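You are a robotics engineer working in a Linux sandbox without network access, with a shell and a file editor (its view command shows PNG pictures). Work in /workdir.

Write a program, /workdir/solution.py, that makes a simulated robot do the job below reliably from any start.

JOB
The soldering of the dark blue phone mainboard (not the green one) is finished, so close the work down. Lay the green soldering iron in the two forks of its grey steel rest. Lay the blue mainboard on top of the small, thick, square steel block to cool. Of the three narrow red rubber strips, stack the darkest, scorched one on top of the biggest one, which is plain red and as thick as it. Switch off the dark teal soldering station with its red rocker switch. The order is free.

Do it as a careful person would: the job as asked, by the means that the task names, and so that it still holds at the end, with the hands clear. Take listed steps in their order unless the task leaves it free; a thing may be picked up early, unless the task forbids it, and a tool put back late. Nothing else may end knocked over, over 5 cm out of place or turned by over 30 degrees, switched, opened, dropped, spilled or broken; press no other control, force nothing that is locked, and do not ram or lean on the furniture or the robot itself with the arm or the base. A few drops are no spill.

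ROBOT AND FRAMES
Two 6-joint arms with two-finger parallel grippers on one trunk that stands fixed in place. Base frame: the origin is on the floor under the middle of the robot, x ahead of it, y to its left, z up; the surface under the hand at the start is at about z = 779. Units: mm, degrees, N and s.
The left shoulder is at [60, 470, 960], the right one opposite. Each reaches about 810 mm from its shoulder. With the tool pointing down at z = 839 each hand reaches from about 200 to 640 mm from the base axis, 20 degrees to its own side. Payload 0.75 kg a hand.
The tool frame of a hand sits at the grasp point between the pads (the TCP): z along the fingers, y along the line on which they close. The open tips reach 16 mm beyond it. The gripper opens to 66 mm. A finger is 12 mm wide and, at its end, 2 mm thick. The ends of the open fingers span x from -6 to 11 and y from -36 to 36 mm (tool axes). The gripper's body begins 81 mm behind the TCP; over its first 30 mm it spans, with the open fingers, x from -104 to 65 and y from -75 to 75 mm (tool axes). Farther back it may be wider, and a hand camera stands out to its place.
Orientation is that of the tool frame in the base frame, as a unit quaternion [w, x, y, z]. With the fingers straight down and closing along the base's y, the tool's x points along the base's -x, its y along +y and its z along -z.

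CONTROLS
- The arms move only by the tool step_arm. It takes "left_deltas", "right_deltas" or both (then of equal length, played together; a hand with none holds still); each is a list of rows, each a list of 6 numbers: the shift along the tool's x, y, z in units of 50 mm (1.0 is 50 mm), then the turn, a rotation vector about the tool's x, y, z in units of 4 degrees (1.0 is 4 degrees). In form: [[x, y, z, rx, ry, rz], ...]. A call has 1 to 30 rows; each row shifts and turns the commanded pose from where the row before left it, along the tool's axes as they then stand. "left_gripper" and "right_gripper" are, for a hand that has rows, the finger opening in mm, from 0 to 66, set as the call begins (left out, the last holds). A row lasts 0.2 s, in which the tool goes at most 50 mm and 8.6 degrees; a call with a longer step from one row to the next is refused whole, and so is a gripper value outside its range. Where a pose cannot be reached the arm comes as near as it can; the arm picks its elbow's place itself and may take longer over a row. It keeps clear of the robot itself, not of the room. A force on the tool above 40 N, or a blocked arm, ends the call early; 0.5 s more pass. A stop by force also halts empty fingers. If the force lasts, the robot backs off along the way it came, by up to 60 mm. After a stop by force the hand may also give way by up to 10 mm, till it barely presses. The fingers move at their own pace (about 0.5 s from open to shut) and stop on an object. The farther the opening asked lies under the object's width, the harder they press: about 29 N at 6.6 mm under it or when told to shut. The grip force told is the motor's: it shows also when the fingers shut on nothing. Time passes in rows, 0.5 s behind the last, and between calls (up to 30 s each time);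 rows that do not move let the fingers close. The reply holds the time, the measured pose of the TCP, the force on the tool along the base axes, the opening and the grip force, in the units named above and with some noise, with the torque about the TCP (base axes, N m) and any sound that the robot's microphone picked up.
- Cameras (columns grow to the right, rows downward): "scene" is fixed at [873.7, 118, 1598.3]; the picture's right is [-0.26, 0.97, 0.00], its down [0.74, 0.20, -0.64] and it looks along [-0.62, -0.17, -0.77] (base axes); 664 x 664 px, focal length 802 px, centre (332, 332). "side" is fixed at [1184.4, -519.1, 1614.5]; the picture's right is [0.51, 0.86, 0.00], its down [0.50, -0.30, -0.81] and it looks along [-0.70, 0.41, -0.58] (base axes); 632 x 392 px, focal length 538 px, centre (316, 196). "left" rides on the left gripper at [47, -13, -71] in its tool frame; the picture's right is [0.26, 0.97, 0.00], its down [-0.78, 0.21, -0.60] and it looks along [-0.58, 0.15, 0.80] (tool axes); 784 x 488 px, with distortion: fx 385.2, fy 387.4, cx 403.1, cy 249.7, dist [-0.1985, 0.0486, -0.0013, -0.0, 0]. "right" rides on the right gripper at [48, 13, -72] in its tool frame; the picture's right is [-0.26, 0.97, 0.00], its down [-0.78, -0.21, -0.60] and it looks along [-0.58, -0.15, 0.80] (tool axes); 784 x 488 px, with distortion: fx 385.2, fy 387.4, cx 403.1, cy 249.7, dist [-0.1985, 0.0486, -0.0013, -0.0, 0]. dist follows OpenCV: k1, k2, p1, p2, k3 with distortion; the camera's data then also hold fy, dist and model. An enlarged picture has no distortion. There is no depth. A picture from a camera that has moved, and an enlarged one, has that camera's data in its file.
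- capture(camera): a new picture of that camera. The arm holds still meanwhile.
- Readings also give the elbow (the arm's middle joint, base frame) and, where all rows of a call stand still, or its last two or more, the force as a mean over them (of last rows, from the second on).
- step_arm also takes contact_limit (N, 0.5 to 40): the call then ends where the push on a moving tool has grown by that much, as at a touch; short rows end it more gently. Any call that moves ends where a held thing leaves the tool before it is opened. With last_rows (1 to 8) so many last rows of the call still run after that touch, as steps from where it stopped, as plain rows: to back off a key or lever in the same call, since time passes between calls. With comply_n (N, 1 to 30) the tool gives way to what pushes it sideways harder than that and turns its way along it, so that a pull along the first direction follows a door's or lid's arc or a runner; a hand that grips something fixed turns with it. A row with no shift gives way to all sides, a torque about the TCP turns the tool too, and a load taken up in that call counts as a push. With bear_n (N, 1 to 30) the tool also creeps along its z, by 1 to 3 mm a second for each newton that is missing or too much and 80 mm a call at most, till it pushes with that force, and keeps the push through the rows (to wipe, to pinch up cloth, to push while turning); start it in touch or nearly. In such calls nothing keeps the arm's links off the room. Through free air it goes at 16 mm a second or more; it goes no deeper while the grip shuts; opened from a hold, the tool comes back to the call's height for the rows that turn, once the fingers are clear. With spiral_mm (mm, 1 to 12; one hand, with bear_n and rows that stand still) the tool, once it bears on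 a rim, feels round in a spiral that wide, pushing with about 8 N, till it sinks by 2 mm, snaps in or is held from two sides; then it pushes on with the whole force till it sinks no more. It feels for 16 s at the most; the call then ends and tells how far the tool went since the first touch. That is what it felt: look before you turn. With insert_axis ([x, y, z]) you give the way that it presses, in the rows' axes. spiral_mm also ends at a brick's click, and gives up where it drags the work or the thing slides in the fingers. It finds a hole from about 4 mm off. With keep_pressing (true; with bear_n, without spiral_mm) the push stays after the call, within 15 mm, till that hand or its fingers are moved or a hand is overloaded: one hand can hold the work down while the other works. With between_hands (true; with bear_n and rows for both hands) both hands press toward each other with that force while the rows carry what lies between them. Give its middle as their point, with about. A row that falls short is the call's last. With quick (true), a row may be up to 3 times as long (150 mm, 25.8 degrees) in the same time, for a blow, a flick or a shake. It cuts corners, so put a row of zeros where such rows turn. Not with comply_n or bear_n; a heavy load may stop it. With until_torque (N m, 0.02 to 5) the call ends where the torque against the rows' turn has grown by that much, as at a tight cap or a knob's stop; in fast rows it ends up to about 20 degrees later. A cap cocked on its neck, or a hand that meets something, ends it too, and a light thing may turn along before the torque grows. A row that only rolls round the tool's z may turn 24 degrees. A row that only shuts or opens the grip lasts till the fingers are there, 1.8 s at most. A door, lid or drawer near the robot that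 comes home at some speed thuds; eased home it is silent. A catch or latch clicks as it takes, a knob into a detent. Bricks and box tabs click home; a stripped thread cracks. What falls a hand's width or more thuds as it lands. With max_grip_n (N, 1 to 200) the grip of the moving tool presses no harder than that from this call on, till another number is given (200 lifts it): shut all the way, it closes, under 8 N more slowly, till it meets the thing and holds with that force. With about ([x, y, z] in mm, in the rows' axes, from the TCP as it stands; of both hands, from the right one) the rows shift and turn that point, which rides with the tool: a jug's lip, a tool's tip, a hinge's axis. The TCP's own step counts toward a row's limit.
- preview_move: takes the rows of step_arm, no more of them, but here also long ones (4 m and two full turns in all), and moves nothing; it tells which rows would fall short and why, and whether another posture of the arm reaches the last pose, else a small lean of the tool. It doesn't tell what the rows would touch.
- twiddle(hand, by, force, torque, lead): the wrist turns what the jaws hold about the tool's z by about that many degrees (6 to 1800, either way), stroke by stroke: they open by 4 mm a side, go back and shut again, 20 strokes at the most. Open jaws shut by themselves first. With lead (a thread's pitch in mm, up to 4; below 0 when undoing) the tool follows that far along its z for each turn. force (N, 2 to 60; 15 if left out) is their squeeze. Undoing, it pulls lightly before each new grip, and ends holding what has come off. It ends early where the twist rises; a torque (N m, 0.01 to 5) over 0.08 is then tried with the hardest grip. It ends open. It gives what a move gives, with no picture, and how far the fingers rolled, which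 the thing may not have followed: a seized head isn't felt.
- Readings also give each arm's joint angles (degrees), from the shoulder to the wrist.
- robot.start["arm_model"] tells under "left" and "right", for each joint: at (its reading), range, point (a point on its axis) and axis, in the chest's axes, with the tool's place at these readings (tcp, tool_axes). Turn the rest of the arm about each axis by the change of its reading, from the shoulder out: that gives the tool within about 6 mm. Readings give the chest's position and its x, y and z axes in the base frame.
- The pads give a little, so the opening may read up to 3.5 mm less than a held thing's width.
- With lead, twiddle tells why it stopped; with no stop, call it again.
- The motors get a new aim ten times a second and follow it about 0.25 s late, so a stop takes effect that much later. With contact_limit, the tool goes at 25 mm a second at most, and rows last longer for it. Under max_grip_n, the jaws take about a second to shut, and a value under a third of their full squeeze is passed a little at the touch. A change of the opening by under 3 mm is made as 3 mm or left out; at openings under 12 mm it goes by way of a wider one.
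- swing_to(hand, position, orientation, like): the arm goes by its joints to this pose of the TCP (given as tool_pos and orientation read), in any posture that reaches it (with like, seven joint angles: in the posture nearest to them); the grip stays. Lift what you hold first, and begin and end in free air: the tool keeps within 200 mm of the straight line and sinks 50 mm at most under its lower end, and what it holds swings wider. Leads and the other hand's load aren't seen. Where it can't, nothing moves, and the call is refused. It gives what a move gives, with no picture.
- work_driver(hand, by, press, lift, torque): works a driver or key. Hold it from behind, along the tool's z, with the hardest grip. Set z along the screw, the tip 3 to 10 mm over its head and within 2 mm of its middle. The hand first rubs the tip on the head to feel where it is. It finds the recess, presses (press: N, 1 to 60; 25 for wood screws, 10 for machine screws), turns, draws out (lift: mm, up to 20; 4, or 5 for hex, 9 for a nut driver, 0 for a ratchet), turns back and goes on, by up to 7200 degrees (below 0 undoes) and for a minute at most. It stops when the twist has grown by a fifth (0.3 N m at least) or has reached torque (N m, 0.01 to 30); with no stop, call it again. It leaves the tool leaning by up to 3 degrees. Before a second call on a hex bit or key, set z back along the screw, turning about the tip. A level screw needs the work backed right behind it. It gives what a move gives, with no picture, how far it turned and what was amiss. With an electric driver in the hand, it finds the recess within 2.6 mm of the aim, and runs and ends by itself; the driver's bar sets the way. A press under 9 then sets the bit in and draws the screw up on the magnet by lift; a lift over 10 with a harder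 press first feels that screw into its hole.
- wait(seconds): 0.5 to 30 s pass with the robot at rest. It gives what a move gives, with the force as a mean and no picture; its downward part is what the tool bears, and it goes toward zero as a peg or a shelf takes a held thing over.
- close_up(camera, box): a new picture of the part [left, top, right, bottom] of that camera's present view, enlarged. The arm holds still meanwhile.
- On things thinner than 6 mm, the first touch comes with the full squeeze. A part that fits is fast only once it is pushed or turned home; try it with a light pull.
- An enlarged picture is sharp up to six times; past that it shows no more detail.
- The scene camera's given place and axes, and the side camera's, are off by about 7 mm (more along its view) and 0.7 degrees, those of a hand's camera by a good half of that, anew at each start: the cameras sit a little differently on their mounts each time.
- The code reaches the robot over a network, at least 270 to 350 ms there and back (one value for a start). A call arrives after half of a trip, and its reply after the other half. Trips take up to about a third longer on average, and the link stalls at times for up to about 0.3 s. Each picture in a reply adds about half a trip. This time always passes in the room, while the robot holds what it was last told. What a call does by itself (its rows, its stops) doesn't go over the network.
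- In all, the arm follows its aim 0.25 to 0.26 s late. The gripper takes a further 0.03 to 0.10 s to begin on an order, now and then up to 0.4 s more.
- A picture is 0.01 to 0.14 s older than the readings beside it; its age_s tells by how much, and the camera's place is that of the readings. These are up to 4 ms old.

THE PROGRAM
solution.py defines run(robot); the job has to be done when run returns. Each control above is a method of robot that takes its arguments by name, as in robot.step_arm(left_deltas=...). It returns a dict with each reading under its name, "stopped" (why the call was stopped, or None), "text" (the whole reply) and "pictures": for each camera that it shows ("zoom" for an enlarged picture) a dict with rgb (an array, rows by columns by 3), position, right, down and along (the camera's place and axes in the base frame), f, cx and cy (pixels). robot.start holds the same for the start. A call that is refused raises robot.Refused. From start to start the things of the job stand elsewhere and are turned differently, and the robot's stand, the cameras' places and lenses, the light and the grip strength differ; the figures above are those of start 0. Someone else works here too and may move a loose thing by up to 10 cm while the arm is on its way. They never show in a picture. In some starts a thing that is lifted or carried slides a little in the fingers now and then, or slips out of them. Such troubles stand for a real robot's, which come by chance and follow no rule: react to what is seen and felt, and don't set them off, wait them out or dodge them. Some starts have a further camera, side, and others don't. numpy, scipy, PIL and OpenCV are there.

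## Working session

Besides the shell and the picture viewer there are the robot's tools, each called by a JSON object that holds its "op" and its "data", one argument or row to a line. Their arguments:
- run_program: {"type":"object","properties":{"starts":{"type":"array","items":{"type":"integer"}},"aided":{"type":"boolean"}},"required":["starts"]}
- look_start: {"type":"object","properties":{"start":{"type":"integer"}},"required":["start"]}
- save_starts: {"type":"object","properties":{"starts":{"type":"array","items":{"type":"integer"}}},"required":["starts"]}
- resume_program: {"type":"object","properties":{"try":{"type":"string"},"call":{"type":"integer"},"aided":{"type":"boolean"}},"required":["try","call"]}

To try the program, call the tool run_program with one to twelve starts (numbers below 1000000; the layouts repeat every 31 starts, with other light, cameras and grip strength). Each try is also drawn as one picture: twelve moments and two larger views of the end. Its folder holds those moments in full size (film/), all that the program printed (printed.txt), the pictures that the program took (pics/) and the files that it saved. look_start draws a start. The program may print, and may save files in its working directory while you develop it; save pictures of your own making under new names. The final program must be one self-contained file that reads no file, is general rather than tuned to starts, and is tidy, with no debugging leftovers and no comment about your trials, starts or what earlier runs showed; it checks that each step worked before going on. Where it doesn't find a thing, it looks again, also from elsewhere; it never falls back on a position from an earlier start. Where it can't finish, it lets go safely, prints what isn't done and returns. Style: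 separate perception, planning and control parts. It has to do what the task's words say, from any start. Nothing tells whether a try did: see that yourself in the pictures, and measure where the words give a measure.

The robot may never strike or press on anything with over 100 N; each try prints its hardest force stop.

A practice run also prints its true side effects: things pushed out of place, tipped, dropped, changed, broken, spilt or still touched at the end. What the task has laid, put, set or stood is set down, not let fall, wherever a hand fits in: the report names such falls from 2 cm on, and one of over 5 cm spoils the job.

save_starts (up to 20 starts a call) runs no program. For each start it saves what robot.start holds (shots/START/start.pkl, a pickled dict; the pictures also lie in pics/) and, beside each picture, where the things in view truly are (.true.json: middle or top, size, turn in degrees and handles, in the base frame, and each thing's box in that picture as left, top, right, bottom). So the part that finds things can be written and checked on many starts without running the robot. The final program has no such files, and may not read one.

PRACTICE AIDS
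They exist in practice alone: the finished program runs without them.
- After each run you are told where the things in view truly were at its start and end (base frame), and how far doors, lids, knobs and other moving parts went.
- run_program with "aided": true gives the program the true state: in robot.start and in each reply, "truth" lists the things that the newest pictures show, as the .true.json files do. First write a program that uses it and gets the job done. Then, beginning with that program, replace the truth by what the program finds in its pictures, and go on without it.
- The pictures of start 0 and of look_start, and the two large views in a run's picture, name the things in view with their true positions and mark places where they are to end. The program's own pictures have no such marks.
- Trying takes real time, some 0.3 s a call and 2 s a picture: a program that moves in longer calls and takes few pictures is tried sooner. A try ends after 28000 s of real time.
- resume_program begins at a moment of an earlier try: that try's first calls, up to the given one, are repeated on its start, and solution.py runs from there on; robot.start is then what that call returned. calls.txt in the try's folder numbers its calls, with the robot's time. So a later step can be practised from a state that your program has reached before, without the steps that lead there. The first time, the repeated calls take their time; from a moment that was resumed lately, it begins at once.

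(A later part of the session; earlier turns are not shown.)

{"op": "run_program", "data": {
  "starts": [3,4,5,6,8,9],
  "aided": true
}}

```text
start 3: the program ran to its end; ended at 324 s after 188 calls; force stops 0; side effects: none; picture: runs/011_start3/film.png
truly, at the start (base frame, mm): soldering iron middle [321.0, 3.0, 795.0], turned -101.0 degrees; iron rest top [347.0, -155.0, 804.0], turned -90.0 degrees; blue phone mainboard middle [324.0, 135.0, 790.0], turned -90.0 degrees; steel bench block middle [331.0, 217.0, 793.0], turned -90.0 degrees; scorched rubber block middle [361.0, 125.0, 792.0], turned -90.0 degrees; long rubber block middle [417.0, 225.0, 787.0], turned 0.0 degrees; soldering station switch middle [606.0, -118.0, 830.0], turned to 12.0 degrees (shut -12.0, open 12.0); white supply lead middle [401.0, 380.0, 844.0]; tan supply lead middle [415.0, 378.0, 845.0]; beige supply lead middle [409.0, 388.0, 840.0]; red supply lead middle [388.0, 390.0, 832.0]; charging board middle [353.0, 264.0, 781.0], turned -28.0 degrees; loudspeaker module middle [396.0, 296.0, 785.0], turned -28.0 degrees; iron rest middle [347.0, -155.0, 800.0], turned 0.0 degrees; copper heat spreader middle [388.0, 307.0, 780.0], turned -12.0 degrees; wide rubber offcut middle [390.0, -54.0, 785.0], turned 0.0 degrees
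truly, at the end (base frame, mm): soldering iron middle [345.0, -136.0, 811.0], turned -90.0 degrees; iron rest top [347.0, -155.0, 804.0], turned -90.0 degrees; blue phone mainboard middle [331.0, 216.0, 805.0], turned -89.0 degrees; steel bench block middle [331.0, 217.0, 793.0], turned -90.0 degrees; scorched rubber block middle [417.0, 225.0, 794.0], turned 178.0 degrees; long rubber block middle [418.0, 225.0, 787.0], turned 0.0 degrees; soldering station switch middle [606.0, -118.0, 830.0], turned to -12.0 degrees (shut -12.0, open 12.0); heating plate switch middle [357.0, -582.0, 827.0], turned to -12.0 degrees (shut -12.0, open 12.0); heating plate dial middle [355.0, -515.0, 836.0], turned to 0.0 degrees (shut 0.0, open 240.0); green antenna board middle [287.0, 486.0, 782.0], turned -60.0 degrees; cut piece of backlight plate middle [312.0, 470.0, 780.0], turned -24.0 degrees; sponge middle [375.0, 770.0, 792.0]; earbud case lid middle [368.0, 416.0, 823.0], turned to -0.0 degrees (shut 0.0, open 105.0); motors drawer middle [127.0, -851.0, 844.0], slid to 0.0 (shut 0.0, open 110.0); screen heating plate middle [450.0, -540.0, 806.0], turned -90.0 degrees; earbud charging case middle [368.0, 416.0, 808.0], turned -112.0 degrees
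truly, parts that move: soldering station switch turns from -12 (shut) to 12 (open) degrees: 12 at the start, -12 to 12 on the way, -12 at the end; tweezers arm turns from 0 (shut) to 5 (open) degrees: -0 at the start, -0 to -0 on the way, -0 at the end; curing box lid turns from 0 (shut) to 100 (open) degrees: -0 at the start, -0 to -0 on the way, -0 at the end; heating plate switch turns from -12 (shut) to 12 (open) degrees: -12 at the start, -12 to -12 on the way, -12 at the end; heating plate dial turns from 0 (shut) to 240 (open) degrees: 0 at the start, 0 to 0 on the way, 0 at the end; charger switch turns from -12 (shut) to 12 (open) degrees: -12 at the start, -12 to -12 on the way, -12 at the end; motors drawer slides from 0 (shut) to 110 (open) mm: 0 at the start, 0 to 0 on the way, 0 at the end; earbud case lid turns from 0 (shut) to 105 (open) degrees: -0 at the start, -0 to -0 on the way, -0 at the end
All done.

start 4: the program ran to its end; ended at 352 s after 210 calls; force stops 0; side effects: none; picture: runs/011_start4/film.png
truly, at the start (base frame, mm): soldering iron middle [271.0, -47.0, 795.0], turned -101.0 degrees; iron rest top [297.0, -205.0, 804.0], turned -90.0 degrees; blue phone mainboard middle [274.0, 85.0, 790.0], turned -90.0 degrees; steel bench block middle [281.0, 167.0, 793.0], turned -90.0 degrees; scorched rubber block middle [311.0, 75.0, 792.0], turned -90.0 degrees; long rubber block middle [367.0, 175.0, 787.0], turned 0.0 degrees; soldering station switch middle [556.0, -168.0, 830.0], turned to 12.0 degrees (shut -12.0, open 12.0); flat file middle [362.0, -102.0, 789.0], turned -83.0 degrees; wide rubber offcut middle [340.0, -104.0, 785.0], turned 0.0 degrees; iron rest middle [297.0, -205.0, 800.0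], turned 0.0 degrees; curing box lid middle [384.0, -271.0, 815.0], turned to -0.0 degrees (shut 0.0, open 100.0); black key flex middle [391.0, -100.0, 783.0], turned -94.0 degrees; tan supply lead middle [365.0, 328.0, 845.0]; white supply lead middle [351.0, 330.0, 844.0]; charging board middle [303.0, 214.0, 781.0], turned -28.0 degrees; tweezers arm middle [361.0, -27.0, 793.0], turned to -0.0 degrees (shut 0.0, open 5.0)
truly, at the end (base frame, mm): soldering iron middle [296.0, -186.0, 811.0], turned -90.0 degrees; iron rest top [297.0, -205.0, 804.0], turned -90.0 degrees; blue phone mainboard middle [283.0, 168.0, 805.0], turned -90.0 degrees; steel bench block middle [281.0, 167.0, 793.0], turned -90.0 degrees; scorched rubber block middle [366.0, 174.0, 794.0], turned 177.0 degrees; long rubber block middle [368.0, 174.0, 787.0], turned 0.0 degrees; soldering station switch middle [556.0, -168.0, 830.0], turned to -12.0 degrees (shut -12.0, open 12.0); charger switch middle [490.0, 525.0, 987.0], turned to -12.0 degrees (shut -12.0, open 12.0); heating plate dial middle [305.0, -565.0, 836.0], turned to 0.0 degrees (shut 0.0, open 240.0); heating plate switch middle [308.0, -632.0, 827.0], turned to -12.0 degrees (shut -12.0, open 12.0); sponge middle [325.0, 720.0, 792.0]; screen heating plate middle [400.0, -590.0, 806.0], turned -90.0 degrees; ultrasonic cleaner button middle [385.0, 820.0, 821.0], slid to -0.0 (shut 0.0, open 2.0); distilled water bottle middle [310.0, 890.0, 854.0], turned -90.0 degrees; green antenna board middle [237.0, 437.0, 782.0], turned -60.0 degrees; cut piece of backlight plate middle [262.0, 420.0, 780.0], turned -24.0 degrees
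truly, parts that move: soldering station switch turns from -12 (shut) to 12 (open) degrees: 12 at the start, -12 to 12 on the way, -12 at the end; curing box lid turns from 0 (shut) to 100 (open) degrees: -0 at the start, -0 to -0 on the way, -0 at the end; tweezers arm turns from 0 (shut) to 5 (open) degrees: -0 at the start, -0 to -0 on the way, -0 at the end; charger switch turns from -12 (shut) to 12 (open) degrees: -12 at the start, -12 to -12 on the way, -12 at the end; heating plate dial turns from 0 (shut) to 240 (open) degrees: 0 at the start, 0 to 0 on the way, 0 at the end; heating plate switch turns from -12 (shut) to 12 (open) degrees: -12 at the start, -12 to -12 on the way, -12 at the end; earbud case lid turns from 0 (shut) to 105 (open) degrees: -0 at the start, -0 to -0 on the way, -0 at the end; curing box button slides from 0 (shut) to 2 (open) mm: -0 at the start, -0 to -0 on the way, -0 at the end
Trouble: the left arm stopped short: stopped in row 2 (left hand): the held thing left the tool; the commanded pose is now the measured one
All done.

start 5: the program ran to its end; ended at 1330 s after 756 calls; force stops 0; side effects: none; picture: runs/011_start5/film.png
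truly, at the start (base frame, mm): soldering iron middle [271.0, 3.0, 795.0], turned -101.0 degrees; iron rest top [297.0, -155.0, 804.0], turned -90.0 degrees; blue phone mainboard middle [274.0, 135.0, 790.0], turned -90.0 degrees; steel bench block middle [281.0, 217.0, 793.0], turned -90.0 degrees; scorched rubber block middle [311.0, 125.0, 792.0], turned -90.0 degrees; long rubber block middle [367.0, 225.0, 787.0], turned 0.0 degrees; soldering station switch middle [556.0, -118.0, 830.0], turned to 12.0 degrees (shut -12.0, open 12.0); wide rubber offcut middle [340.0, -54.0, 785.0], turned 0.0 degrees; flat file middle [362.0, -52.0, 789.0], turned -83.0 degrees; tin heat shield middle [342.0, 23.0, 788.0], turned -90.0 degrees; tweezers arm middle [361.0, 23.0, 793.0], turned to -0.0 degrees (shut 0.0, open 5.0); iron rest middle [297.0, -155.0, 800.0], turned 0.0 degrees; curved tweezers middle [363.0, 32.0, 792.0], turned -55.0 degrees; black key flex middle [391.0, -50.0, 783.0], turned -94.0 degrees; small lithium cell middle [391.0, 19.0, 790.0], turned -140.0 degrees; key flex strip middle [358.0, 53.0, 788.0], turned -42.0 degrees
truly, at the end (base frame, mm): soldering iron middle [296.0, -138.0, 811.0], turned -91.0 degrees; iron rest top [297.0, -155.0, 804.0], turned -90.0 degrees; blue phone mainboard middle [274.0, 214.0, 805.0], turned -91.0 degrees; steel bench block middle [281.0, 217.0, 793.0], turned -90.0 degrees; scorched rubber block middle [369.0, 225.0, 794.0], turned 177.0 degrees; long rubber block middle [369.0, 224.0, 787.0], turned 0.0 degrees; soldering station switch middle [556.0, -118.0, 830.0], turned to -12.0 degrees (shut -12.0, open 12.0); charger switch middle [490.0, 575.0, 987.0], turned to -12.0 degrees (shut -12.0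, open 12.0); heating plate switch middle [308.0, -582.0, 827.0], turned to -12.0 degrees (shut -12.0, open 12.0); heating plate dial middle [305.0, -515.0, 836.0], turned to 0.0 degrees (shut 0.0, open 240.0); screen heating plate middle [400.0, -540.0, 806.0], turned -90.0 degrees; earbud case lid middle [318.0, 416.0, 823.0], turned to -0.0 degrees (shut 0.0, open 105.0); cut piece of backlight plate middle [262.0, 470.0, 780.0], turned -24.0 degrees; earbud charging case middle [318.0, 416.0, 808.0], turned -112.0 degrees; red supply lead middle [338.0, 390.0, 832.0]; white supply lead middle [351.0, 380.0, 844.0]
truly, parts that move: soldering station switch turns from -12 (shut) to 12 (open) degrees: 12 at the start, -12 to 12 on the way, -12 at the end; tweezers arm turns from 0 (shut) to 5 (open) degrees: -0 at the start, -0 to -0 on the way, -0 at the end; charger switch turns from -12 (shut) to 12 (open) degrees: -12 at the start, -12 to -12 on the way, -12 at the end; heating plate switch turns from -12 (shut) to 12 (open) degrees: -12 at the start, -12 to -12 on the way, -12 at the end; heating plate dial turns from 0 (shut) to 240 (open) degrees: 0 at the start, 0 to 0 on the way, 0 at the end; earbud case lid turns from 0 (shut) to 105 (open) degrees: -0 at the start, -0 to -0 on the way, -0 at the end; curing box lid turns from 0 (shut) to 100 (open) degrees: -0 at the start, -0 to -0 on the way, -0 at the end; curing box button slides from 0 (shut) to 2 (open) mm: -0 at the start, -0 to -0 on the way, -0 at the end
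Trouble: the left arm stopped short: stopped in row 7 (left hand): the held thing left the tool; the commanded pose is now the measured one
Trouble: the blue mainboard is not where it was
Trouble: the left arm stopped short: stopped in row 2 (left hand): the held thing left the tool; the commanded pose is now the measured one
Trouble: the left arm stopped short: stopped in row 1 (left hand): the held thing left the tool; the commanded pose is now the measured one
Trouble: the steel block is not where it was
Trouble: the steel block is nowhere to be seen
Trouble: the steel block is nowhere to be seen
Trouble: the steel block is nowhere to be seen
Trouble: the steel block is nowhere to be seen
Trouble: the steel block is nowhere to be seen
Trouble: the steel block is nowhere to be seen
Trouble: the steel block is nowhere to be seen
Trouble: the steel block is nowhere to be seen
Trouble: the steel block is nowhere to be seen
Trouble: the steel block is nowhere to be seen
Trouble: the steel block is nowhere to be seen
Not done: the mainboard on the block

start 6: the program ran to its end; ended at 322 s after 191 calls; force stops 0; side effects: none; picture: runs/011_start6/film.png
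truly, at the start (base frame, mm): soldering iron middle [321.0, 3.0, 795.0], turned -101.0 degrees; iron rest top [347.0, -155.0, 804.0], turned -90.0 degrees; blue phone mainboard middle [324.0, 135.0, 790.0], turned -90.0 degrees; steel bench block middle [331.0, 217.0, 793.0], turned -90.0 degrees; scorched rubber block middle [361.0, 125.0, 792.0], turned -90.0 degrees; long rubber block middle [417.0, 225.0, 787.0], turned 0.0 degrees; soldering station switch middle [606.0, -118.0, 830.0], turned to 12.0 degrees (shut -12.0, open 12.0); iron rest middle [347.0, -155.0, 800.0], turned 0.0 degrees; charging board middle [353.0, 264.0, 781.0], turned -28.0 degrees; white supply lead middle [401.0, 380.0, 844.0]; wide rubber offcut middle [390.0, -54.0, 785.0], turned 0.0 degrees; tan supply lead middle [415.0, 378.0, 845.0]; red soldering pad middle [372.0, 70.0, 785.0], turned -92.0 degrees; flat file middle [412.0, -52.0, 789.0], turned -83.0 degrees; loudspeaker module middle [396.0, 296.0, 785.0], turned -28.0 degrees; beige supply lead middle [409.0, 388.0, 840.0]
truly, at the end (base frame, mm): soldering iron middle [348.0, -138.0, 811.0], turned -90.0 degrees; iron rest top [347.0, -155.0, 804.0], turned -90.0 degrees; blue phone mainboard middle [330.0, 217.0, 805.0], turned -90.0 degrees; steel bench block middle [330.0, 217.0, 793.0], turned -90.0 degrees; scorched rubber block middle [416.0, 225.0, 794.0], turned 177.0 degrees; long rubber block middle [418.0, 224.0, 787.0], turned 0.0 degrees; soldering station switch middle [606.0, -118.0, 830.0], turned to -12.0 degrees (shut -12.0, open 12.0); heating plate switch middle [358.0, -582.0, 827.0], turned to -12.0 degrees (shut -12.0, open 12.0); heating plate dial middle [355.0, -515.0, 836.0], turned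 to 0.0 degrees (shut 0.0, open 240.0); green antenna board middle [287.0, 487.0, 782.0], turned -60.0 degrees; motors drawer middle [127.0, -851.0, 844.0], slid to 0.0 (shut 0.0, open 110.0); cut piece of backlight plate middle [312.0, 470.0, 780.0], turned -24.0 degrees; earbud case lid middle [368.0, 416.0, 823.0], turned to -0.0 degrees (shut 0.0, open 105.0); sponge middle [375.0, 770.0, 792.0]; earbud charging case middle [368.0, 416.0, 808.0], turned -112.0 degrees; screen heating plate middle [450.0, -540.0, 806.0], turned -90.0 degrees
truly, parts that move: soldering station switch turns from -12 (shut) to 12 (open) degrees: 12 at the start, -12 to 12 on the way, -12 at the end; charger switch turns from -12 (shut) to 12 (open) degrees: -12 at the start, -12 to -12 on the way, -12 at the end; curing box lid turns from 0 (shut) to 100 (open) degrees: -0 at the start, -0 to -0 on the way, -0 at the end; tweezers arm turns from 0 (shut) to 5 (open) degrees: -0 at the start, -0 to -0 on the way, -0 at the end; heating plate switch turns from -12 (shut) to 12 (open) degrees: -12 at the start, -12 to -12 on the way, -12 at the end; heating plate dial turns from 0 (shut) to 240 (open) degrees: 0 at the start, 0 to 0 on the way, 0 at the end; motors drawer slides from 0 (shut) to 110 (open) mm: 0 at the start, 0 to 0 on the way, 0 at the end; earbud case lid turns from 0 (shut) to 105 (open) degrees: -0 at the start, -0 to -0 on the way, -0 at the end
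All done.

start 8: the program ran to its end; ended at 314 s after 189 calls; force stops 0; side effects: none; picture: runs/011_start8/film.png
truly, at the start (base frame, mm): soldering iron middle [271.0, 3.0, 795.0], turned -101.0 degrees; iron rest top [297.0, -155.0, 804.0], turned -90.0 degrees; blue phone mainboard middle [274.0, 135.0, 790.0], turned -90.0 degrees; steel bench block middle [281.0, 217.0, 793.0], turned -90.0 degrees; scorched rubber block middle [311.0, 125.0, 792.0], turned -90.0 degrees; long rubber block middle [367.0, 225.0, 787.0], turned 0.0 degrees; soldering station switch middle [556.0, -118.0, 830.0], turned to 12.0 degrees (shut -12.0, open 12.0); red soldering pad middle [322.0, 70.0, 785.0], turned -92.0 degrees; earpiece speaker middle [407.0, 106.0, 789.0], turned -66.0 degrees; silicone work mat middle [364.0, 84.0, 784.0], turned -92.0 degrees; key flex strip middle [358.0, 53.0, 788.0], turned -42.0 degrees; white ear tip middle [432.0, 152.0, 789.0], turned -87.0 degrees; earbud cell middle [425.0, 154.0, 785.0], turned -101.0 degrees; taped sensor middle [425.0, 142.0, 785.0], turned -94.0 degrees; plastic pry stick middle [427.0, 93.0, 790.0], turned -28.0 degrees; tweezers arm middle [361.0, 23.0, 793.0], turned to -0.0 degrees (shut 0.0, open 5.0)
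truly, at the end (base frame, mm): soldering iron middle [297.0, -138.0, 811.0], turned -89.0 degrees; iron rest top [297.0, -155.0, 804.0], turned -90.0 degrees; blue phone mainboard middle [282.0, 218.0, 805.0], turned -90.0 degrees; steel bench block middle [281.0, 217.0, 793.0], turned -90.0 degrees; scorched rubber block middle [367.0, 225.0, 794.0], turned 178.0 degrees; long rubber block middle [368.0, 224.0, 787.0], turned 0.0 degrees; soldering station switch middle [556.0, -118.0, 830.0], turned to -12.0 degrees (shut -12.0, open 12.0); heating plate switch middle [307.0, -582.0, 827.0], turned to -12.0 degrees (shut -12.0, open 12.0); heating plate dial middle [305.0, -515.0, 836.0], turned to 0.0 degrees (shut 0.0, open 240.0); screen heating plate middle [400.0, -540.0, 806.0], turned -90.0 degrees; green antenna board middle [237.0, 486.0, 782.0], turned -60.0 degrees; sponge middle [325.0, 770.0, 792.0]; earbud case lid middle [318.0, 416.0, 823.0], turned to -0.0 degrees (shut 0.0, open 105.0); cut piece of backlight plate middle [262.0, 470.0, 780.0], turned -24.0 degrees; red supply lead middle [338.0, 390.0, 832.0]; white supply lead middle [351.0, 380.0, 844.0]
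truly, parts that move: soldering station switch turns from -12 (shut) to 12 (open) degrees: 12 at the start, -12 to 12 on the way, -12 at the end; tweezers arm turns from 0 (shut) to 5 (open) degrees: -0 at the start, -0 to -0 on the way, -0 at the end; curing box lid turns from 0 (shut) to 100 (open) degrees: -0 at the start, -0 to -0 on the way, -0 at the end; heating plate switch turns from -12 (shut) to 12 (open) degrees: -12 at the start, -12 to -12 on the way, -12 at the end; heating plate dial turns from 0 (shut) to 240 (open) degrees: 0 at the start, 0 to 0 on the way, 0 at the end; earbud case lid turns from 0 (shut) to 105 (open) degrees: -0 at the start, -0 to -0 on the way, -0 at the end; curing box button slides from 0 (shut) to 2 (open) mm: -0 at the start, -0 to -0 on the way, -0 at the end; middle mat lid turns from 0 (shut) to 130 (open) degrees: -0 at the start, -0 to -0 on the way, -0 at the end
All done.

start 9: the program ran to its end; ended at 431 s after 271 calls; force stops 0; side effects: none; picture: runs/011_start9/film.png
truly, at the start (base frame, mm): soldering iron middle [321.0, 3.0, 795.0], turned -101.0 degrees; iron rest top [347.0, -155.0, 804.0], turned -90.0 degrees; blue phone mainboard middle [324.0, 135.0, 790.0], turned -90.0 degrees; steel bench block middle [331.0, 217.0, 793.0], turned -90.0 degrees; scorched rubber block middle [361.0, 125.0, 792.0], turned -90.0 degrees; long rubber block middle [417.0, 225.0, 787.0], turned 0.0 degrees; soldering station switch middle [606.0, -118.0, 830.0], turned to 12.0 degrees (shut -12.0, open 12.0); iron rest middle [347.0, -155.0, 800.0], turned 0.0 degrees; curing box lid middle [434.0, -221.0, 815.0], turned to -0.0 degrees (shut 0.0, open 100.0); wide rubber offcut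 middle [390.0, -54.0, 785.0], turned 0.0 degrees; flat file middle [412.0, -52.0, 789.0], turned -83.0 degrees; paper warranty label middle [466.0, -124.0, 784.0], its own corners [[447.0, -112.0, 784.0], [468.0, -146.0, 782.0], [485.0, -135.0, 783.0], [465.0, -101.0, 784.0]], 100% lying open; black key flex middle [441.0, -50.0, 783.0], turned -94.0 degrees; curing box button middle [417.0, -301.0, 811.0], slid to -0.0 (shut 0.0, open 2.0); UV curing box middle [435.0, -239.0, 795.0], turned -90.0 degrees; spare part pack middle [481.0, -105.0, 782.0], turned 0.0 degrees
truly, at the end (base frame, mm): soldering iron middle [346.0, -139.0, 811.0], turned -90.0 degrees; iron rest top [347.0, -155.0, 804.0], turned -90.0 degrees; blue phone mainboard middle [332.0, 214.0, 805.0], turned -90.0 degrees; steel bench block middle [331.0, 217.0, 793.0], turned -90.0 degrees; scorched rubber block middle [418.0, 226.0, 794.0], turned 178.0 degrees; long rubber block middle [418.0, 224.0, 787.0], turned 0.0 degrees; soldering station switch middle [606.0, -118.0, 830.0], turned to -12.0 degrees (shut -12.0, open 12.0); heating plate switch middle [358.0, -582.0, 827.0], turned to -12.0 degrees (shut -12.0, open 12.0); heating plate dial middle [355.0, -515.0, 836.0], turned to 0.0 degrees (shut 0.0, open 240.0); green antenna board middle [287.0, 487.0, 782.0], turned -60.0 degrees; sponge middle [375.0, 770.0, 792.0]; motors drawer middle [127.0, -851.0, 844.0], slid to 0.0 (shut 0.0, open 110.0); cut piece of backlight plate middle [312.0, 470.0, 780.0], turned -24.0 degrees; screen heating plate middle [450.0, -540.0, 806.0], turned -90.0 degrees; earbud case lid middle [368.0, 416.0, 823.0], turned to -0.0 degrees (shut 0.0, open 105.0); earbud charging case middle [368.0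, 416.0, 808.0], turned -112.0 degrees
truly, parts that move: soldering station switch turns from -12 (shut) to 12 (open) degrees: 12 at the start, -12 to 12 on the way, -12 at the end; curing box lid turns from 0 (shut) to 100 (open) degrees: -0 at the start, -0 to -0 on the way, -0 at the end; curing box button slides from 0 (shut) to 2 (open) mm: -0 at the start, -0 to -0 on the way, -0 at the end; charger switch turns from -12 (shut) to 12 (open) degrees: -12 at the start, -12 to -12 on the way, -12 at the end; heating plate switch turns from -12 (shut) to 12 (open) degrees: -12 at the start, -12 to -12 on the way, -12 at the end; heating plate dial turns from 0 (shut) to 240 (open) degrees: 0 at the start, 0 to 0 on the way, 0 at the end; motors drawer slides from 0 (shut) to 110 (open) mm: 0 at the start, 0 to 0 on the way, 0 at the end; earbud case lid turns from 0 (shut) to 105 (open) degrees: -0 at the start, -0 to -0 on the way, -0 at the end
Trouble: the left arm stopped short: stopped in row 8 (left hand): the held thing left the tool; the commanded pose is now the measured one
Trouble: the left arm stopped short: stopped in row 2 (left hand): the held thing left the tool; the commanded pose is now the measured one
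Trouble: the left arm stopped short: stopped in row 6 (left hand): the held thing left the tool; the commanded pose is now the measured one
All done.
```

```bash
cd /workdir; cat tr.py; grep -nE "grip |touch|TROUBLE|shut|STOP|hold|held|placed|peek" runs/011_start5/notes.txt | sed -n '12,75p' | cut -c1-220
```

```text
import sys,numpy as np
from geo import load
L,P=load(sys.argv[1]); pat=sys.argv[2:]
last={}
for i,(n,k,r) in enumerate(L):
    for t in r.get('truth') or []:
        nm=t['name']
        if pat and not any(p in nm for p in pat): continue
        s={a:b for a,b in t.items() if a not in('name','box','boxes','picture')}
        key=str({a:(np.round(b).tolist() if isinstance(b,(list,float)) and not isinstance(b and b[0] if isinstance(b,list) else b,(dict,str)) else b) for a,b in s.items()})
        if last.get(nm)!=key:
            print(i,n,nm,s); last[nm]=key
28:79   touch 6.3/6 5.0/6 3.6/6 2.6/5 1.4/6 -0.1/6 -0.7/9 -0.9/10 -1.0/13 [ 0.4 -0.5  1.  -0.1  0.1  0.5]
31:84   placed [-1.6  0.8 -0.   0.1  0. ]
45:98   grip Grip(hand='left', hold=array([-33. ,   0. ,  -6.2]), facing=1, lean=0) [6. 6. 6. 3. 6. 0. 6.]
48:105   placed [ 48.3 102.6  -2.   87.8   0. ]
49:105   grip Grip(hand='left', hold=array([-33. ,   0. ,  -6.2]), facing=1, lean=0) [8.  8.1 8.  5.1 7.7 0.9 7.4]
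52:118   touch 7.1/6 5.6/6 4.7/6 3.4/5 2.1/5 -0.0/5 -0.8/5 -2.0/6 -2.3/10 [ 2.   0.1  2.3 -0.2  0.1 -0.2]
54:125   no touch 4.7/6 3.1/6 0.6/4 0.4/5 0.1/5 [-0.3  0.3 -0.1  0.1  0.2 -0.4]
56:127   shut 24.4 11.3
57:130   held scorched strip [412.8 173.5 832.6] yaw -3 tilt 2 score 0.50 shown 0.96 (0.82 0.42 0.93)
58:130   hold [-32.5   0.3  -7.1] [ 0.8  2.2 -0.5] 24.4
59:130   peek biggest strip [372.5 226.7 790. ] yaw 177 tilt 0 score 0.81 shown 0.79 (0.94 0.92 0.91)
61:132   held scorched strip [372.2 226.1 834.6] yaw -4 tilt 2 score 0.45 shown 0.96 (0.80 0.33 0.94)
62:132   hold [-32.5   0.2  -7.2] [ 0.7  2.4 -0.5] 24.4
63:139   touch 4.5/5 2.9/7 2.4/7 2.2/8 -0.1/7 -0.3/7 -0.6/12 [-1.2 -0.7  0.6 -0.   0.3  0.2]
66:144   placed [-1.7  0.3  0.   0.4  0. ]
67:144   grip Grip(hand='left', hold=array([-6.,  0., -2.]), facing=1, lean=0) [0. 0. 0. 0. 0.]
70:148   placed [ -6.4 -81.3 -15.    0.4   0. ]
71:148   grip Grip(hand='left', hold=array([ 6.,  0., -2.]), facing=1, lean=0) [1.2 1.6 0.8 1.5 0.8]
74:161   touch 7.2/5 5.9/6 3.7/6 2.9/6 1.1/5 0.1/6 -0.6/6 -1.1/8 -1.1/13 [-0.7 -1.7  1.1  0.   0.  -0.2]
77:164   shut 40.6 12.3
78:165 STOP stopped in row 7 (left hand): the held thing left the tool; the commanded pose is now the measured one []
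79:165 TROUBLE the left arm stopped short: stopped in row 7 (left hand): the held thing left the tool; the commanded pose is now the measured one
81:176   grip Grip(hand='left', hold=array([ 0.,  0., -2.]), facing=1, lean=0) [0. 0. 0. 0. 0.]
84:181   placed [ -7.5 -79.8 -15.    0.8   0. ]
85:181   grip Grip(hand='left', hold=array([ 6.,  0., -2.]), facing=1, lean=0) [1.1 1.5 0.8 1.5 0.8]
87:183 TROUBLE the blue mainboard is not where it was
89:186   grip Grip(hand='left', hold=array([ 0.,  0., -2.]), facing=1, lean=0) [0. 0. 0. 0. 0.]
92:190   placed [   1.3 -131.4  -15.     0.9    0. ]
93:190   grip Grip(hand='left', hold=array([ 6.,  0., -2.]), facing=1, lean=0) [0.4 0.7 0.1 0.8 0. ]
96:204   touch 7.5/5 6.1/6 5.2/5 3.5/5 2.4/5 0.8/6 -1.0/7 -1.2/9 -1.2/10 [-0.9 -0.9  1.2 -0.2 -0.3 -0.3]
99:207 STOP stopped in row 2 (left hand): the held thing left the tool; the commanded pose is now the measured one []
100:207 TROUBLE the left arm stopped short: stopped in row 2 (left hand): the held thing left the tool; the commanded pose is now the measured one
101:209   grip Grip(hand='left', hold=array([ 0.,  0., -2.]), facing=1, lean=0) [0. 0. 0. 0. 0.]
104:213   placed [  -8.9 -132.2  -15.     2.1    0. ]
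105:213   grip Grip(hand='left', hold=array([14.,  0., -2.]), facing=1, lean=0) [1.4 1.5 1.2 1.3 0.9]
108:226   touch 7.0/6 5.7/6 4.4/6 3.3/6 1.6/5 0.2/5 -1.0/6 -1.1/10 [-1.  -0.9  1.1 -0.1 -0.2 -0.3]
111:229   shut 40.3 11.6
112:232   held blue mainboard [289.6 129.4 825.7] yaw 90 tilt 5 score 0.34 shown 0.98 (0.88 0.70 0.48)
113:232   hold [14.9  0.4 -2.3] [-0.7 -5.4  0.4] 40.3
114:232   peek steel block [287.8 215.8 803. ] yaw -0 tilt 0 score 0.87 shown 1.00 (0.96 0.95 0.94)
116:234   held blue mainboard [288.2 214.3 826.8] yaw 90 tilt 5 score 0.26 shown 0.98 (0.84 0.68 0.38)
117:234   hold [15.   0.5 -2.5] [-1.  -5.4  0.3] 40.3
118:242 STOP stopped in row 1 (left hand): the held thing left the tool; the commanded pose is now the measured one []
119:242 TROUBLE the left arm stopped short: stopped in row 1 (left hand): the held thing left the tool; the commanded pose is now the measured one
120:244   grip Grip(hand='left', hold=array([ 0.,  0., -2.]), facing=1, lean=0) [0. 0. 0. 0. 0.]
122:246 TROUBLE the steel block is not where it was
124:292 TROUBLE the steel block is nowhere to be seen
126:340 TROUBLE the steel block is nowhere to be seen
128:384 TROUBLE the steel block is nowhere to be seen
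132:434 TROUBLE the steel block is nowhere to be seen
134:478 TROUBLE the steel block is nowhere to be seen
136:526 TROUBLE the steel block is nowhere to be seen
138:570 TROUBLE the steel block is nowhere to be seen
140:618 TROUBLE the steel block is nowhere to be seen
142:662 TROUBLE the steel block is nowhere to be seen
144:710 TROUBLE the steel block is nowhere to be seen
146:754 TROUBLE the steel block is nowhere to be seen
```

```bash
cd /workdir && python3 tr.py runs/011_start5 "blue phone mainboard" "steel bench block" | tail -40
```

```text
0 start blue phone mainboard {'centre': [274.0, 135.0, 790.0], 'size': [63.0, 45.0, 4.0], 'yaw': -90.0, 'tilt': 0, 'foot_top_z': [788.0, 792.0]}
0 start steel bench block {'centre': [281.0, 217.0, 793.0], 'size': [40.0, 40.0, 20.0], 'yaw': -90.0, 'tilt': 0, 'foot_top_z': [783.0, 803.0]}
52 step_arm blue phone mainboard {'centre': [274.0, 136.0, 790.0], 'size': [63.0, 45.0, 4.0], 'yaw': -90.0, 'tilt': 0, 'foot_top_z': [788.0, 792.0]}
119 step_arm blue phone mainboard {'centre': [274.0, 135.0, 790.0], 'size': [63.0, 45.0, 4.0], 'yaw': -90.0, 'tilt': 0, 'foot_top_z': [788.0, 792.0]}
128 step_arm blue phone mainboard {'centre': [273.0, 136.0, 790.0], 'size': [63.0, 45.0, 4.0], 'yaw': -91.0, 'tilt': 0, 'foot_top_z': [788.0, 792.0]}
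162 step_arm blue phone mainboard {'centre': [274.0, 136.0, 790.0], 'size': [63.0, 45.0, 4.0], 'yaw': -91.0, 'tilt': 0, 'foot_top_z': [788.0, 792.0]}
164 step_arm blue phone mainboard {'centre': [274.0, 135.0, 790.0], 'size': [63.0, 45.0, 4.0], 'yaw': -91.0, 'tilt': 0, 'foot_top_z': [788.0, 792.0]}
165 step_arm blue phone mainboard {'centre': [273.0, 137.0, 790.0], 'size': [63.0, 45.0, 4.0], 'yaw': -90.0, 'tilt': 0, 'foot_top_z': [788.0, 792.0]}
182 step_arm blue phone mainboard {'centre': [280.0, 90.0, 790.0], 'size': [63.0, 45.0, 4.0], 'yaw': -91.0, 'tilt': 0, 'foot_top_z': [788.0, 792.0]}
183 capture blue phone mainboard {'centre': [280.0, 87.0, 790.0], 'size': [63.0, 45.0, 4.0], 'yaw': -91.0, 'tilt': 0, 'foot_top_z': [788.0, 792.0]}
203 step_arm blue phone mainboard {'centre': [281.0, 87.0, 790.0], 'size': [63.0, 45.0, 4.0], 'yaw': -91.0, 'tilt': 0, 'foot_top_z': [788.0, 792.0]}
205 step_arm blue phone mainboard {'centre': [281.0, 86.0, 790.0], 'size': [63.0, 45.0, 4.0], 'yaw': -91.0, 'tilt': 0, 'foot_top_z': [788.0, 792.0]}
207 step_arm blue phone mainboard {'centre': [278.0, 85.0, 790.0], 'size': [63.0, 45.0, 4.0], 'yaw': -94.0, 'tilt': 0, 'foot_top_z': [788.0, 792.0]}
208 step_arm blue phone mainboard {'centre': [273.0, 86.0, 790.0], 'size': [63.0, 45.0, 4.0], 'yaw': -92.0, 'tilt': 0, 'foot_top_z': [788.0, 792.0]}
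209 step_arm blue phone mainboard {'centre': [272.0, 86.0, 790.0], 'size': [63.0, 45.0, 4.0], 'yaw': -92.0, 'tilt': 0, 'foot_top_z': [788.0, 792.0]}
229 step_arm blue phone mainboard {'centre': [274.0, 86.0, 790.0], 'size': [63.0, 45.0, 4.0], 'yaw': -90.0, 'tilt': 0, 'foot_top_z': [788.0, 792.0]}
230 step_arm blue phone mainboard {'centre': [273.0, 85.0, 826.0], 'size': [63.0, 45.0, 4.0], 'yaw': -90.0, 'tilt': 5, 'foot_top_z': [821.0, 830.0]}
231 step_arm blue phone mainboard {'centre': [283.0, 130.0, 827.0], 'size': [63.0, 45.0, 4.0], 'yaw': -88.0, 'tilt': 5, 'foot_top_z': [822.0, 832.0]}
233 step_arm blue phone mainboard {'centre': [283.0, 214.0, 828.0], 'size': [63.0, 45.0, 4.0], 'yaw': -88.0, 'tilt': 5, 'foot_top_z': [823.0, 832.0]}
235 step_arm blue phone mainboard {'centre': [281.0, 217.0, 825.0], 'size': [63.0, 45.0, 4.0], 'yaw': -88.0, 'tilt': 5, 'foot_top_z': [820.0, 830.0]}
236 step_arm blue phone mainboard {'centre': [283.0, 217.0, 829.0], 'size': [63.0, 45.0, 4.0], 'yaw': -88.0, 'tilt': 5, 'foot_top_z': [824.0, 833.0]}
237 step_arm blue phone mainboard {'centre': [283.0, 216.0, 826.0], 'size': [63.0, 45.0, 4.0], 'yaw': -88.0, 'tilt': 5, 'foot_top_z': [821.0, 831.0]}
238 step_arm blue phone mainboard {'centre': [282.0, 215.0, 811.0], 'size': [63.0, 45.0, 4.0], 'yaw': -88.0, 'tilt': 5, 'foot_top_z': [806.0, 816.0]}
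239 step_arm blue phone mainboard {'centre': [282.0, 215.0, 809.0], 'size': [63.0, 45.0, 4.0], 'yaw': -88.0, 'tilt': 5, 'foot_top_z': [804.0, 813.0]}
240 step_arm blue phone mainboard {'centre': [282.0, 214.0, 807.0], 'size': [63.0, 45.0, 4.0], 'yaw': -88.0, 'tilt': 5, 'foot_top_z': [802.0, 812.0]}
241 step_arm blue phone mainboard {'centre': [282.0, 214.0, 806.0], 'size': [63.0, 45.0, 4.0], 'yaw': -88.0, 'tilt': 4, 'foot_top_z': [802.0, 810.0]}
242 step_arm blue phone mainboard {'centre': [278.0, 214.0, 805.0], 'size': [63.0, 45.0, 4.0], 'yaw': -91.0, 'tilt': 0, 'foot_top_z': [803.0, 807.0]}
243 step_arm blue phone mainboard {'centre': [274.0, 214.0, 805.0], 'size': [63.0, 45.0, 4.0], 'yaw': -91.0, 'tilt': 1, 'foot_top_z': [803.0, 807.0]}
244 step_arm blue phone mainboard {'centre': [274.0, 214.0, 805.0], 'size': [63.0, 45.0, 4.0], 'yaw': -91.0, 'tilt': 0, 'foot_top_z': [803.0, 807.0]}
```

```bash
cd /workdir && for r in runs/010_start? runs/011_start?; do echo == $r; awk '/grip Grip.*-2\.\]/{p=1} p' $r/notes.txt | grep -E "grip |touch|eased|shut|STOP|hold " | grep -v "0. 0. 0. 0. 0" | sed -e 's/Grip(hand=//; s/hold=array//; s/the commanded pose.*//; s/touch .* \([^ ]* [^ ]* \[\)/touch \1/' | cut -c1-130; done
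```

```text
== runs/010_start0
282   grip 'left', ([ 6.,  0., -2.]), facing=1, lean=0) [1.1 1.6 0.8 1.5 0.8]
297   touch -0.9/7 -1.0/11 [-0.7 -0.1  1.   0.  -0.   0.2]
298     eased [-0.6 -0.   0.7  0.1 -0.1  0.2] -6.0
300 STOP stopped in row 2 (left hand): the held thing left the tool; 
306   grip 'left', ([ 0.,  0., -2.]), facing=1, lean=0) [0.1 0.4 0.1 0.4 0.5]
318   touch -0.7/4 -0.9/8 [-0.4 -1.   0.9 -0.3 -0.3 -0.1]
319     eased [-0.4 -0.9  0.6 -0.3 -0.3 -0.1] -4.9
321   shut 38.9 13.9
324   hold [ 0.9 -1.  -0.9] [ 0.2 -0.3  0.8] 38.9
329   hold [ 1.5 -1.  -1.4] [ 0.  -1.3  1. ] 38.9
338   touch 0.0/8 -0.1/11 [ 0.   0.2  0.1 -0.   0.1  0.3]
339     eased [-0.6  0.1 -0.1  0.   0.   0.3] -5.3
== runs/010_start1
147   grip 'left', ([ 6.,  0., -2.]), facing=1, lean=0) [1.1 1.5 0.9 1.5 0.8]
162   touch -1.4/10 -1.6/14 [ 1.2 -0.3  1.6 -0.2  0.   0.1]
163     eased [ 0.9 -0.2  1.3 -0.1  0.1  0. ] -6.2
165   shut 40.5 12.7
168   hold [ 6.6 -0.1 -1.8] [ 0.6 -0.2  0.6] 40.5
170   hold [ 6.8 -0.3 -1.9] [ 0.5 -0.4  1. ] 40.5
179   touch -1.4/12 -1.5/14 [ 0.1 -0.8  1.5  0.   0.2  0.2]
180     eased [-0.5 -0.7  1.2  0.1  0.2  0.4] -5.4
== runs/010_start2
154   grip 'left', ([ 6.,  0., -2.]), facing=1, lean=0) [1.1 1.5 0.9 1.5 0.8]
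167   touch -0.8/8 -0.9/8 [ 1.  -0.6  0.9 -0.1 -0.  -0.2]
168     eased [ 1.3 -0.3  0.6 -0.  -0.1 -0.3] -5.0
170   shut 40.6 12.4
173   hold [ 6.  -0.2 -1.4] [ 0.  -0.8  0.7] 40.6
176   hold [ 6.2 -0.4 -1.7] [ 0.3 -1.   1.4] 40.6
184   touch -0.8/13 -0.9/10 [-0.2 -0.   0.9  0.2  0.  -0. ]
185     eased [ 0.3 -0.3  0.6  0.1 -0.1  0.4] -5.8
== runs/011_start3
148   grip 'left', ([ 6.,  0., -2.]), facing=1, lean=0) [1.1 1.5 0.8 1.5 0.8]
162   touch -0.6/8 -0.7/11 [-1.3 -0.9  0.7  0.1  0.1  0.1]
163     eased [-1.4 -0.8  0.5  0.2  0.1  0.1] -4.0
165   shut 40.6 12.7
168   hold [ 7.1 -0.5 -1.5] [-0.1 -0.2  1. ] 40.6
170   hold [ 7.1 -0.5 -1.4] [-0.2 -1.   0.9] 40.6
178   touch -1.3/8 -1.5/11 [ 0.5  0.2  1.5 -0.1  0.2  0. ]
179     eased [ 0.3  0.2  1.5 -0.2  0.3  0.1] -5.8
== runs/011_start4
150   grip 'left', ([ 6.,  0., -2.]), facing=1, lean=0) [1.1 1.4 0.8 1.4 0.8]
163   touch -1.2/8 -1.4/11 [-0.6 -0.1  1.4 -0.3 -0.1 -0.4]
164     eased [-0.4 -0.4  1.  -0.4 -0.2 -0.4] -5.2
166 STOP stopped in row 2 (left hand): the held thing left the tool; 
172   grip 'left', ([-6.,  0., -2.]), facing=1, lean=0) [0.5 0.4 0.7 0.4 0.8]
186   touch -1.0/6 -1.1/14 [ 0.  -0.1  1.1 -0.5  0.1 -0. ]
187     eased [ 0.2 -0.2  0.7 -0.7  0.1  0. ] -5.5
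189   shut 42.1 13.9
192   hold [-4.9  0.8 -2.4] [-1.3  2.8  0.7] 42.1
194   hold [-4.8  0.6 -1.8] [-1.4 -0.2  0.7] 42.1
200   touch -0.3/7 -0.4/11 [-0.8 -1.7  0.4 -0.2 -0.2 -0.1]
201     eased [-1.1 -1.8  0.3 -0.2 -0.2  0.1] -3.5
== runs/011_start5
148   grip 'left', ([ 6.,  0., -2.]), facing=1, lean=0) [1.2 1.6 0.8 1.5 0.8]
161   touch -1.1/8 -1.1/13 [-0.7 -1.7  1.1  0.   0.  -0.2]
162     eased [-0.4 -1.6  0.9  0.1 -0.3 -0.1] -5.2
164   shut 40.6 12.3
165 STOP stopped in row 7 (left hand): the held thing left the tool; 
181   grip 'left', ([ 6.,  0., -2.]), facing=1, lean=0) [1.1 1.5 0.8 1.5 0.8]
190   grip 'left', ([ 6.,  0., -2.]), facing=1, lean=0) [0.4 0.7 0.1 0.8 0. ]
204   touch -1.2/9 -1.2/10 [-0.9 -0.9  1.2 -0.2 -0.3 -0.3]
205     eased [-0.6 -0.5  1.2 -0.  -0.2 -0.6] -6.2
207 STOP stopped in row 2 (left hand): the held thing left the tool; 
213   grip 'left', ([14.,  0., -2.]), facing=1, lean=0) [1.4 1.5 1.2 1.3 0.9]
226   touch -1.0/6 -1.1/10 [-1.  -0.9  1.1 -0.1 -0.2 -0.3]
227     eased [-1.  -0.7  1.2 -0.  -0.1 -0.2] -5.2
229   shut 40.3 11.6
232   hold [14.9  0.4 -2.3] [-0.7 -5.4  0.4] 40.3
234   hold [15.   0.5 -2.5] [-1.  -5.4  0.3] 40.3
242 STOP stopped in row 1 (left hand): the held thing left the tool; 
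== runs/011_start6
150   grip 'left', ([ 6.,  0., -2.]), facing=1, lean=0) [1.1 1.5 0.8 1.5 0.8]
163   touch -0.5/7 -0.7/10 [-0.6  0.1  0.7  0.2 -0.1  0. ]
164     eased [-0.3  0.7  0.4  0.1  0.  -0.1] -5.8
166   shut 40.5 12.7
169   hold [ 4.2 -0.2 -1.3] [-0.  -1.   0.4] 40.5
172   hold [ 4.6 -0.4 -1.7] [ 0.3 -1.3  0.8] 40.5
181   touch -1.4/9 -1.7/12 [ 0.3 -0.2  1.7 -0.  -0.1 -0.2]
182     eased [ 0.8 -0.   1.2 -0.  -0.1 -0.2] -6.5
== runs/011_start8
151   grip 'left', ([ 6.,  0., -2.]), facing=1, lean=0) [1.1 1.5 0.8 1.4 0.8]
164   touch -1.0/6 -1.1/8 [-0.4 -0.5  1.1 -0.2 -0.2 -0.3]
165     eased [-0.6 -0.3  0.9 -0.1 -0.  -0.3] -5.6
167   shut 40.4 11.8
170   hold [ 5.8 -0.4 -1.4] [ 0.3 -0.1  0.8] 40.4
172   hold [ 6.2 -0.5 -1.6] [ 0.5 -1.5  0.8] 40.4
179   touch -1.3/8 -1.7/11 [ 0.3 -1.5  1.7 -0.2 -0.2 -0.2]
180     eased [ 0.2 -1.5  1.7 -0.3 -0.1 -0.2] -4.8
== runs/011_start9
149   grip 'left', ([ 6.,  0., -2.]), facing=1, lean=0) [1.1 1.4 0.8 1.4 0.8]
161   touch -0.9/7 -1.0/8 [-0.3 -1.1  1.  -0.   0.1 -0. ]
162     eased [-0.3 -0.9  0.9  0.1  0.1  0. ] -4.6
164   shut 40.3 13.1
165 STOP stopped in row 8 (left hand): the held thing left the tool; 
179   grip 'left', ([ 6.,  0., -2.]), facing=1, lean=0) [1.  1.5 0.6 1.5 0.4]
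194   touch -0.9/8 -1.1/9 [ 0.5 -0.6  1.1 -0.  -0.3 -0.2]
195     eased [ 1.1 -0.4  1.  -0.1 -0.3 -0.1] -5.9
197 STOP stopped in row 2 (left hand): the held thing left the tool; 
203   grip 'left', ([ 6.,  0., -2.]), facing=1, lean=0) [1.  1.3 0.8 1.  0.8]
219   touch -1.3/9 -1.4/13 [-0.5 -1.5  1.4 -0.1  0.  -0.5]
220     eased [-0.2 -1.2  1.3  0.   0.1 -0.4] -4.3
222   shut 40.3 13.2
223 STOP stopped in row 6 (left hand): the held thing left the tool; 
230   grip 'left', ([ 6.,  0., -2.]), facing=1, lean=0) [1.1 1.4 0.8 1.2 0.8]
243   touch -1.2/8 -1.2/11 [-0.1 -1.1  1.2 -0.   0.2 -0.4]
244     eased [-0.  -1.   1.3  0.   0.3 -0.7] -6.2
246   shut 40.3 13.1
249   hold [ 7.1 -0.4 -2.3] [0.1 0.1 1.1] 40.3
252   hold [ 7.3 -0.4 -2.5] [ 0.4 -0.9  1.2] 40.3
261   touch -0.9/12 -0.9/16 [-0.2  0.7  0.9  0.   0.2  0.2]
262     eased [-0.1  1.2  1.   0.3  0.3  0.2] -6.6
```

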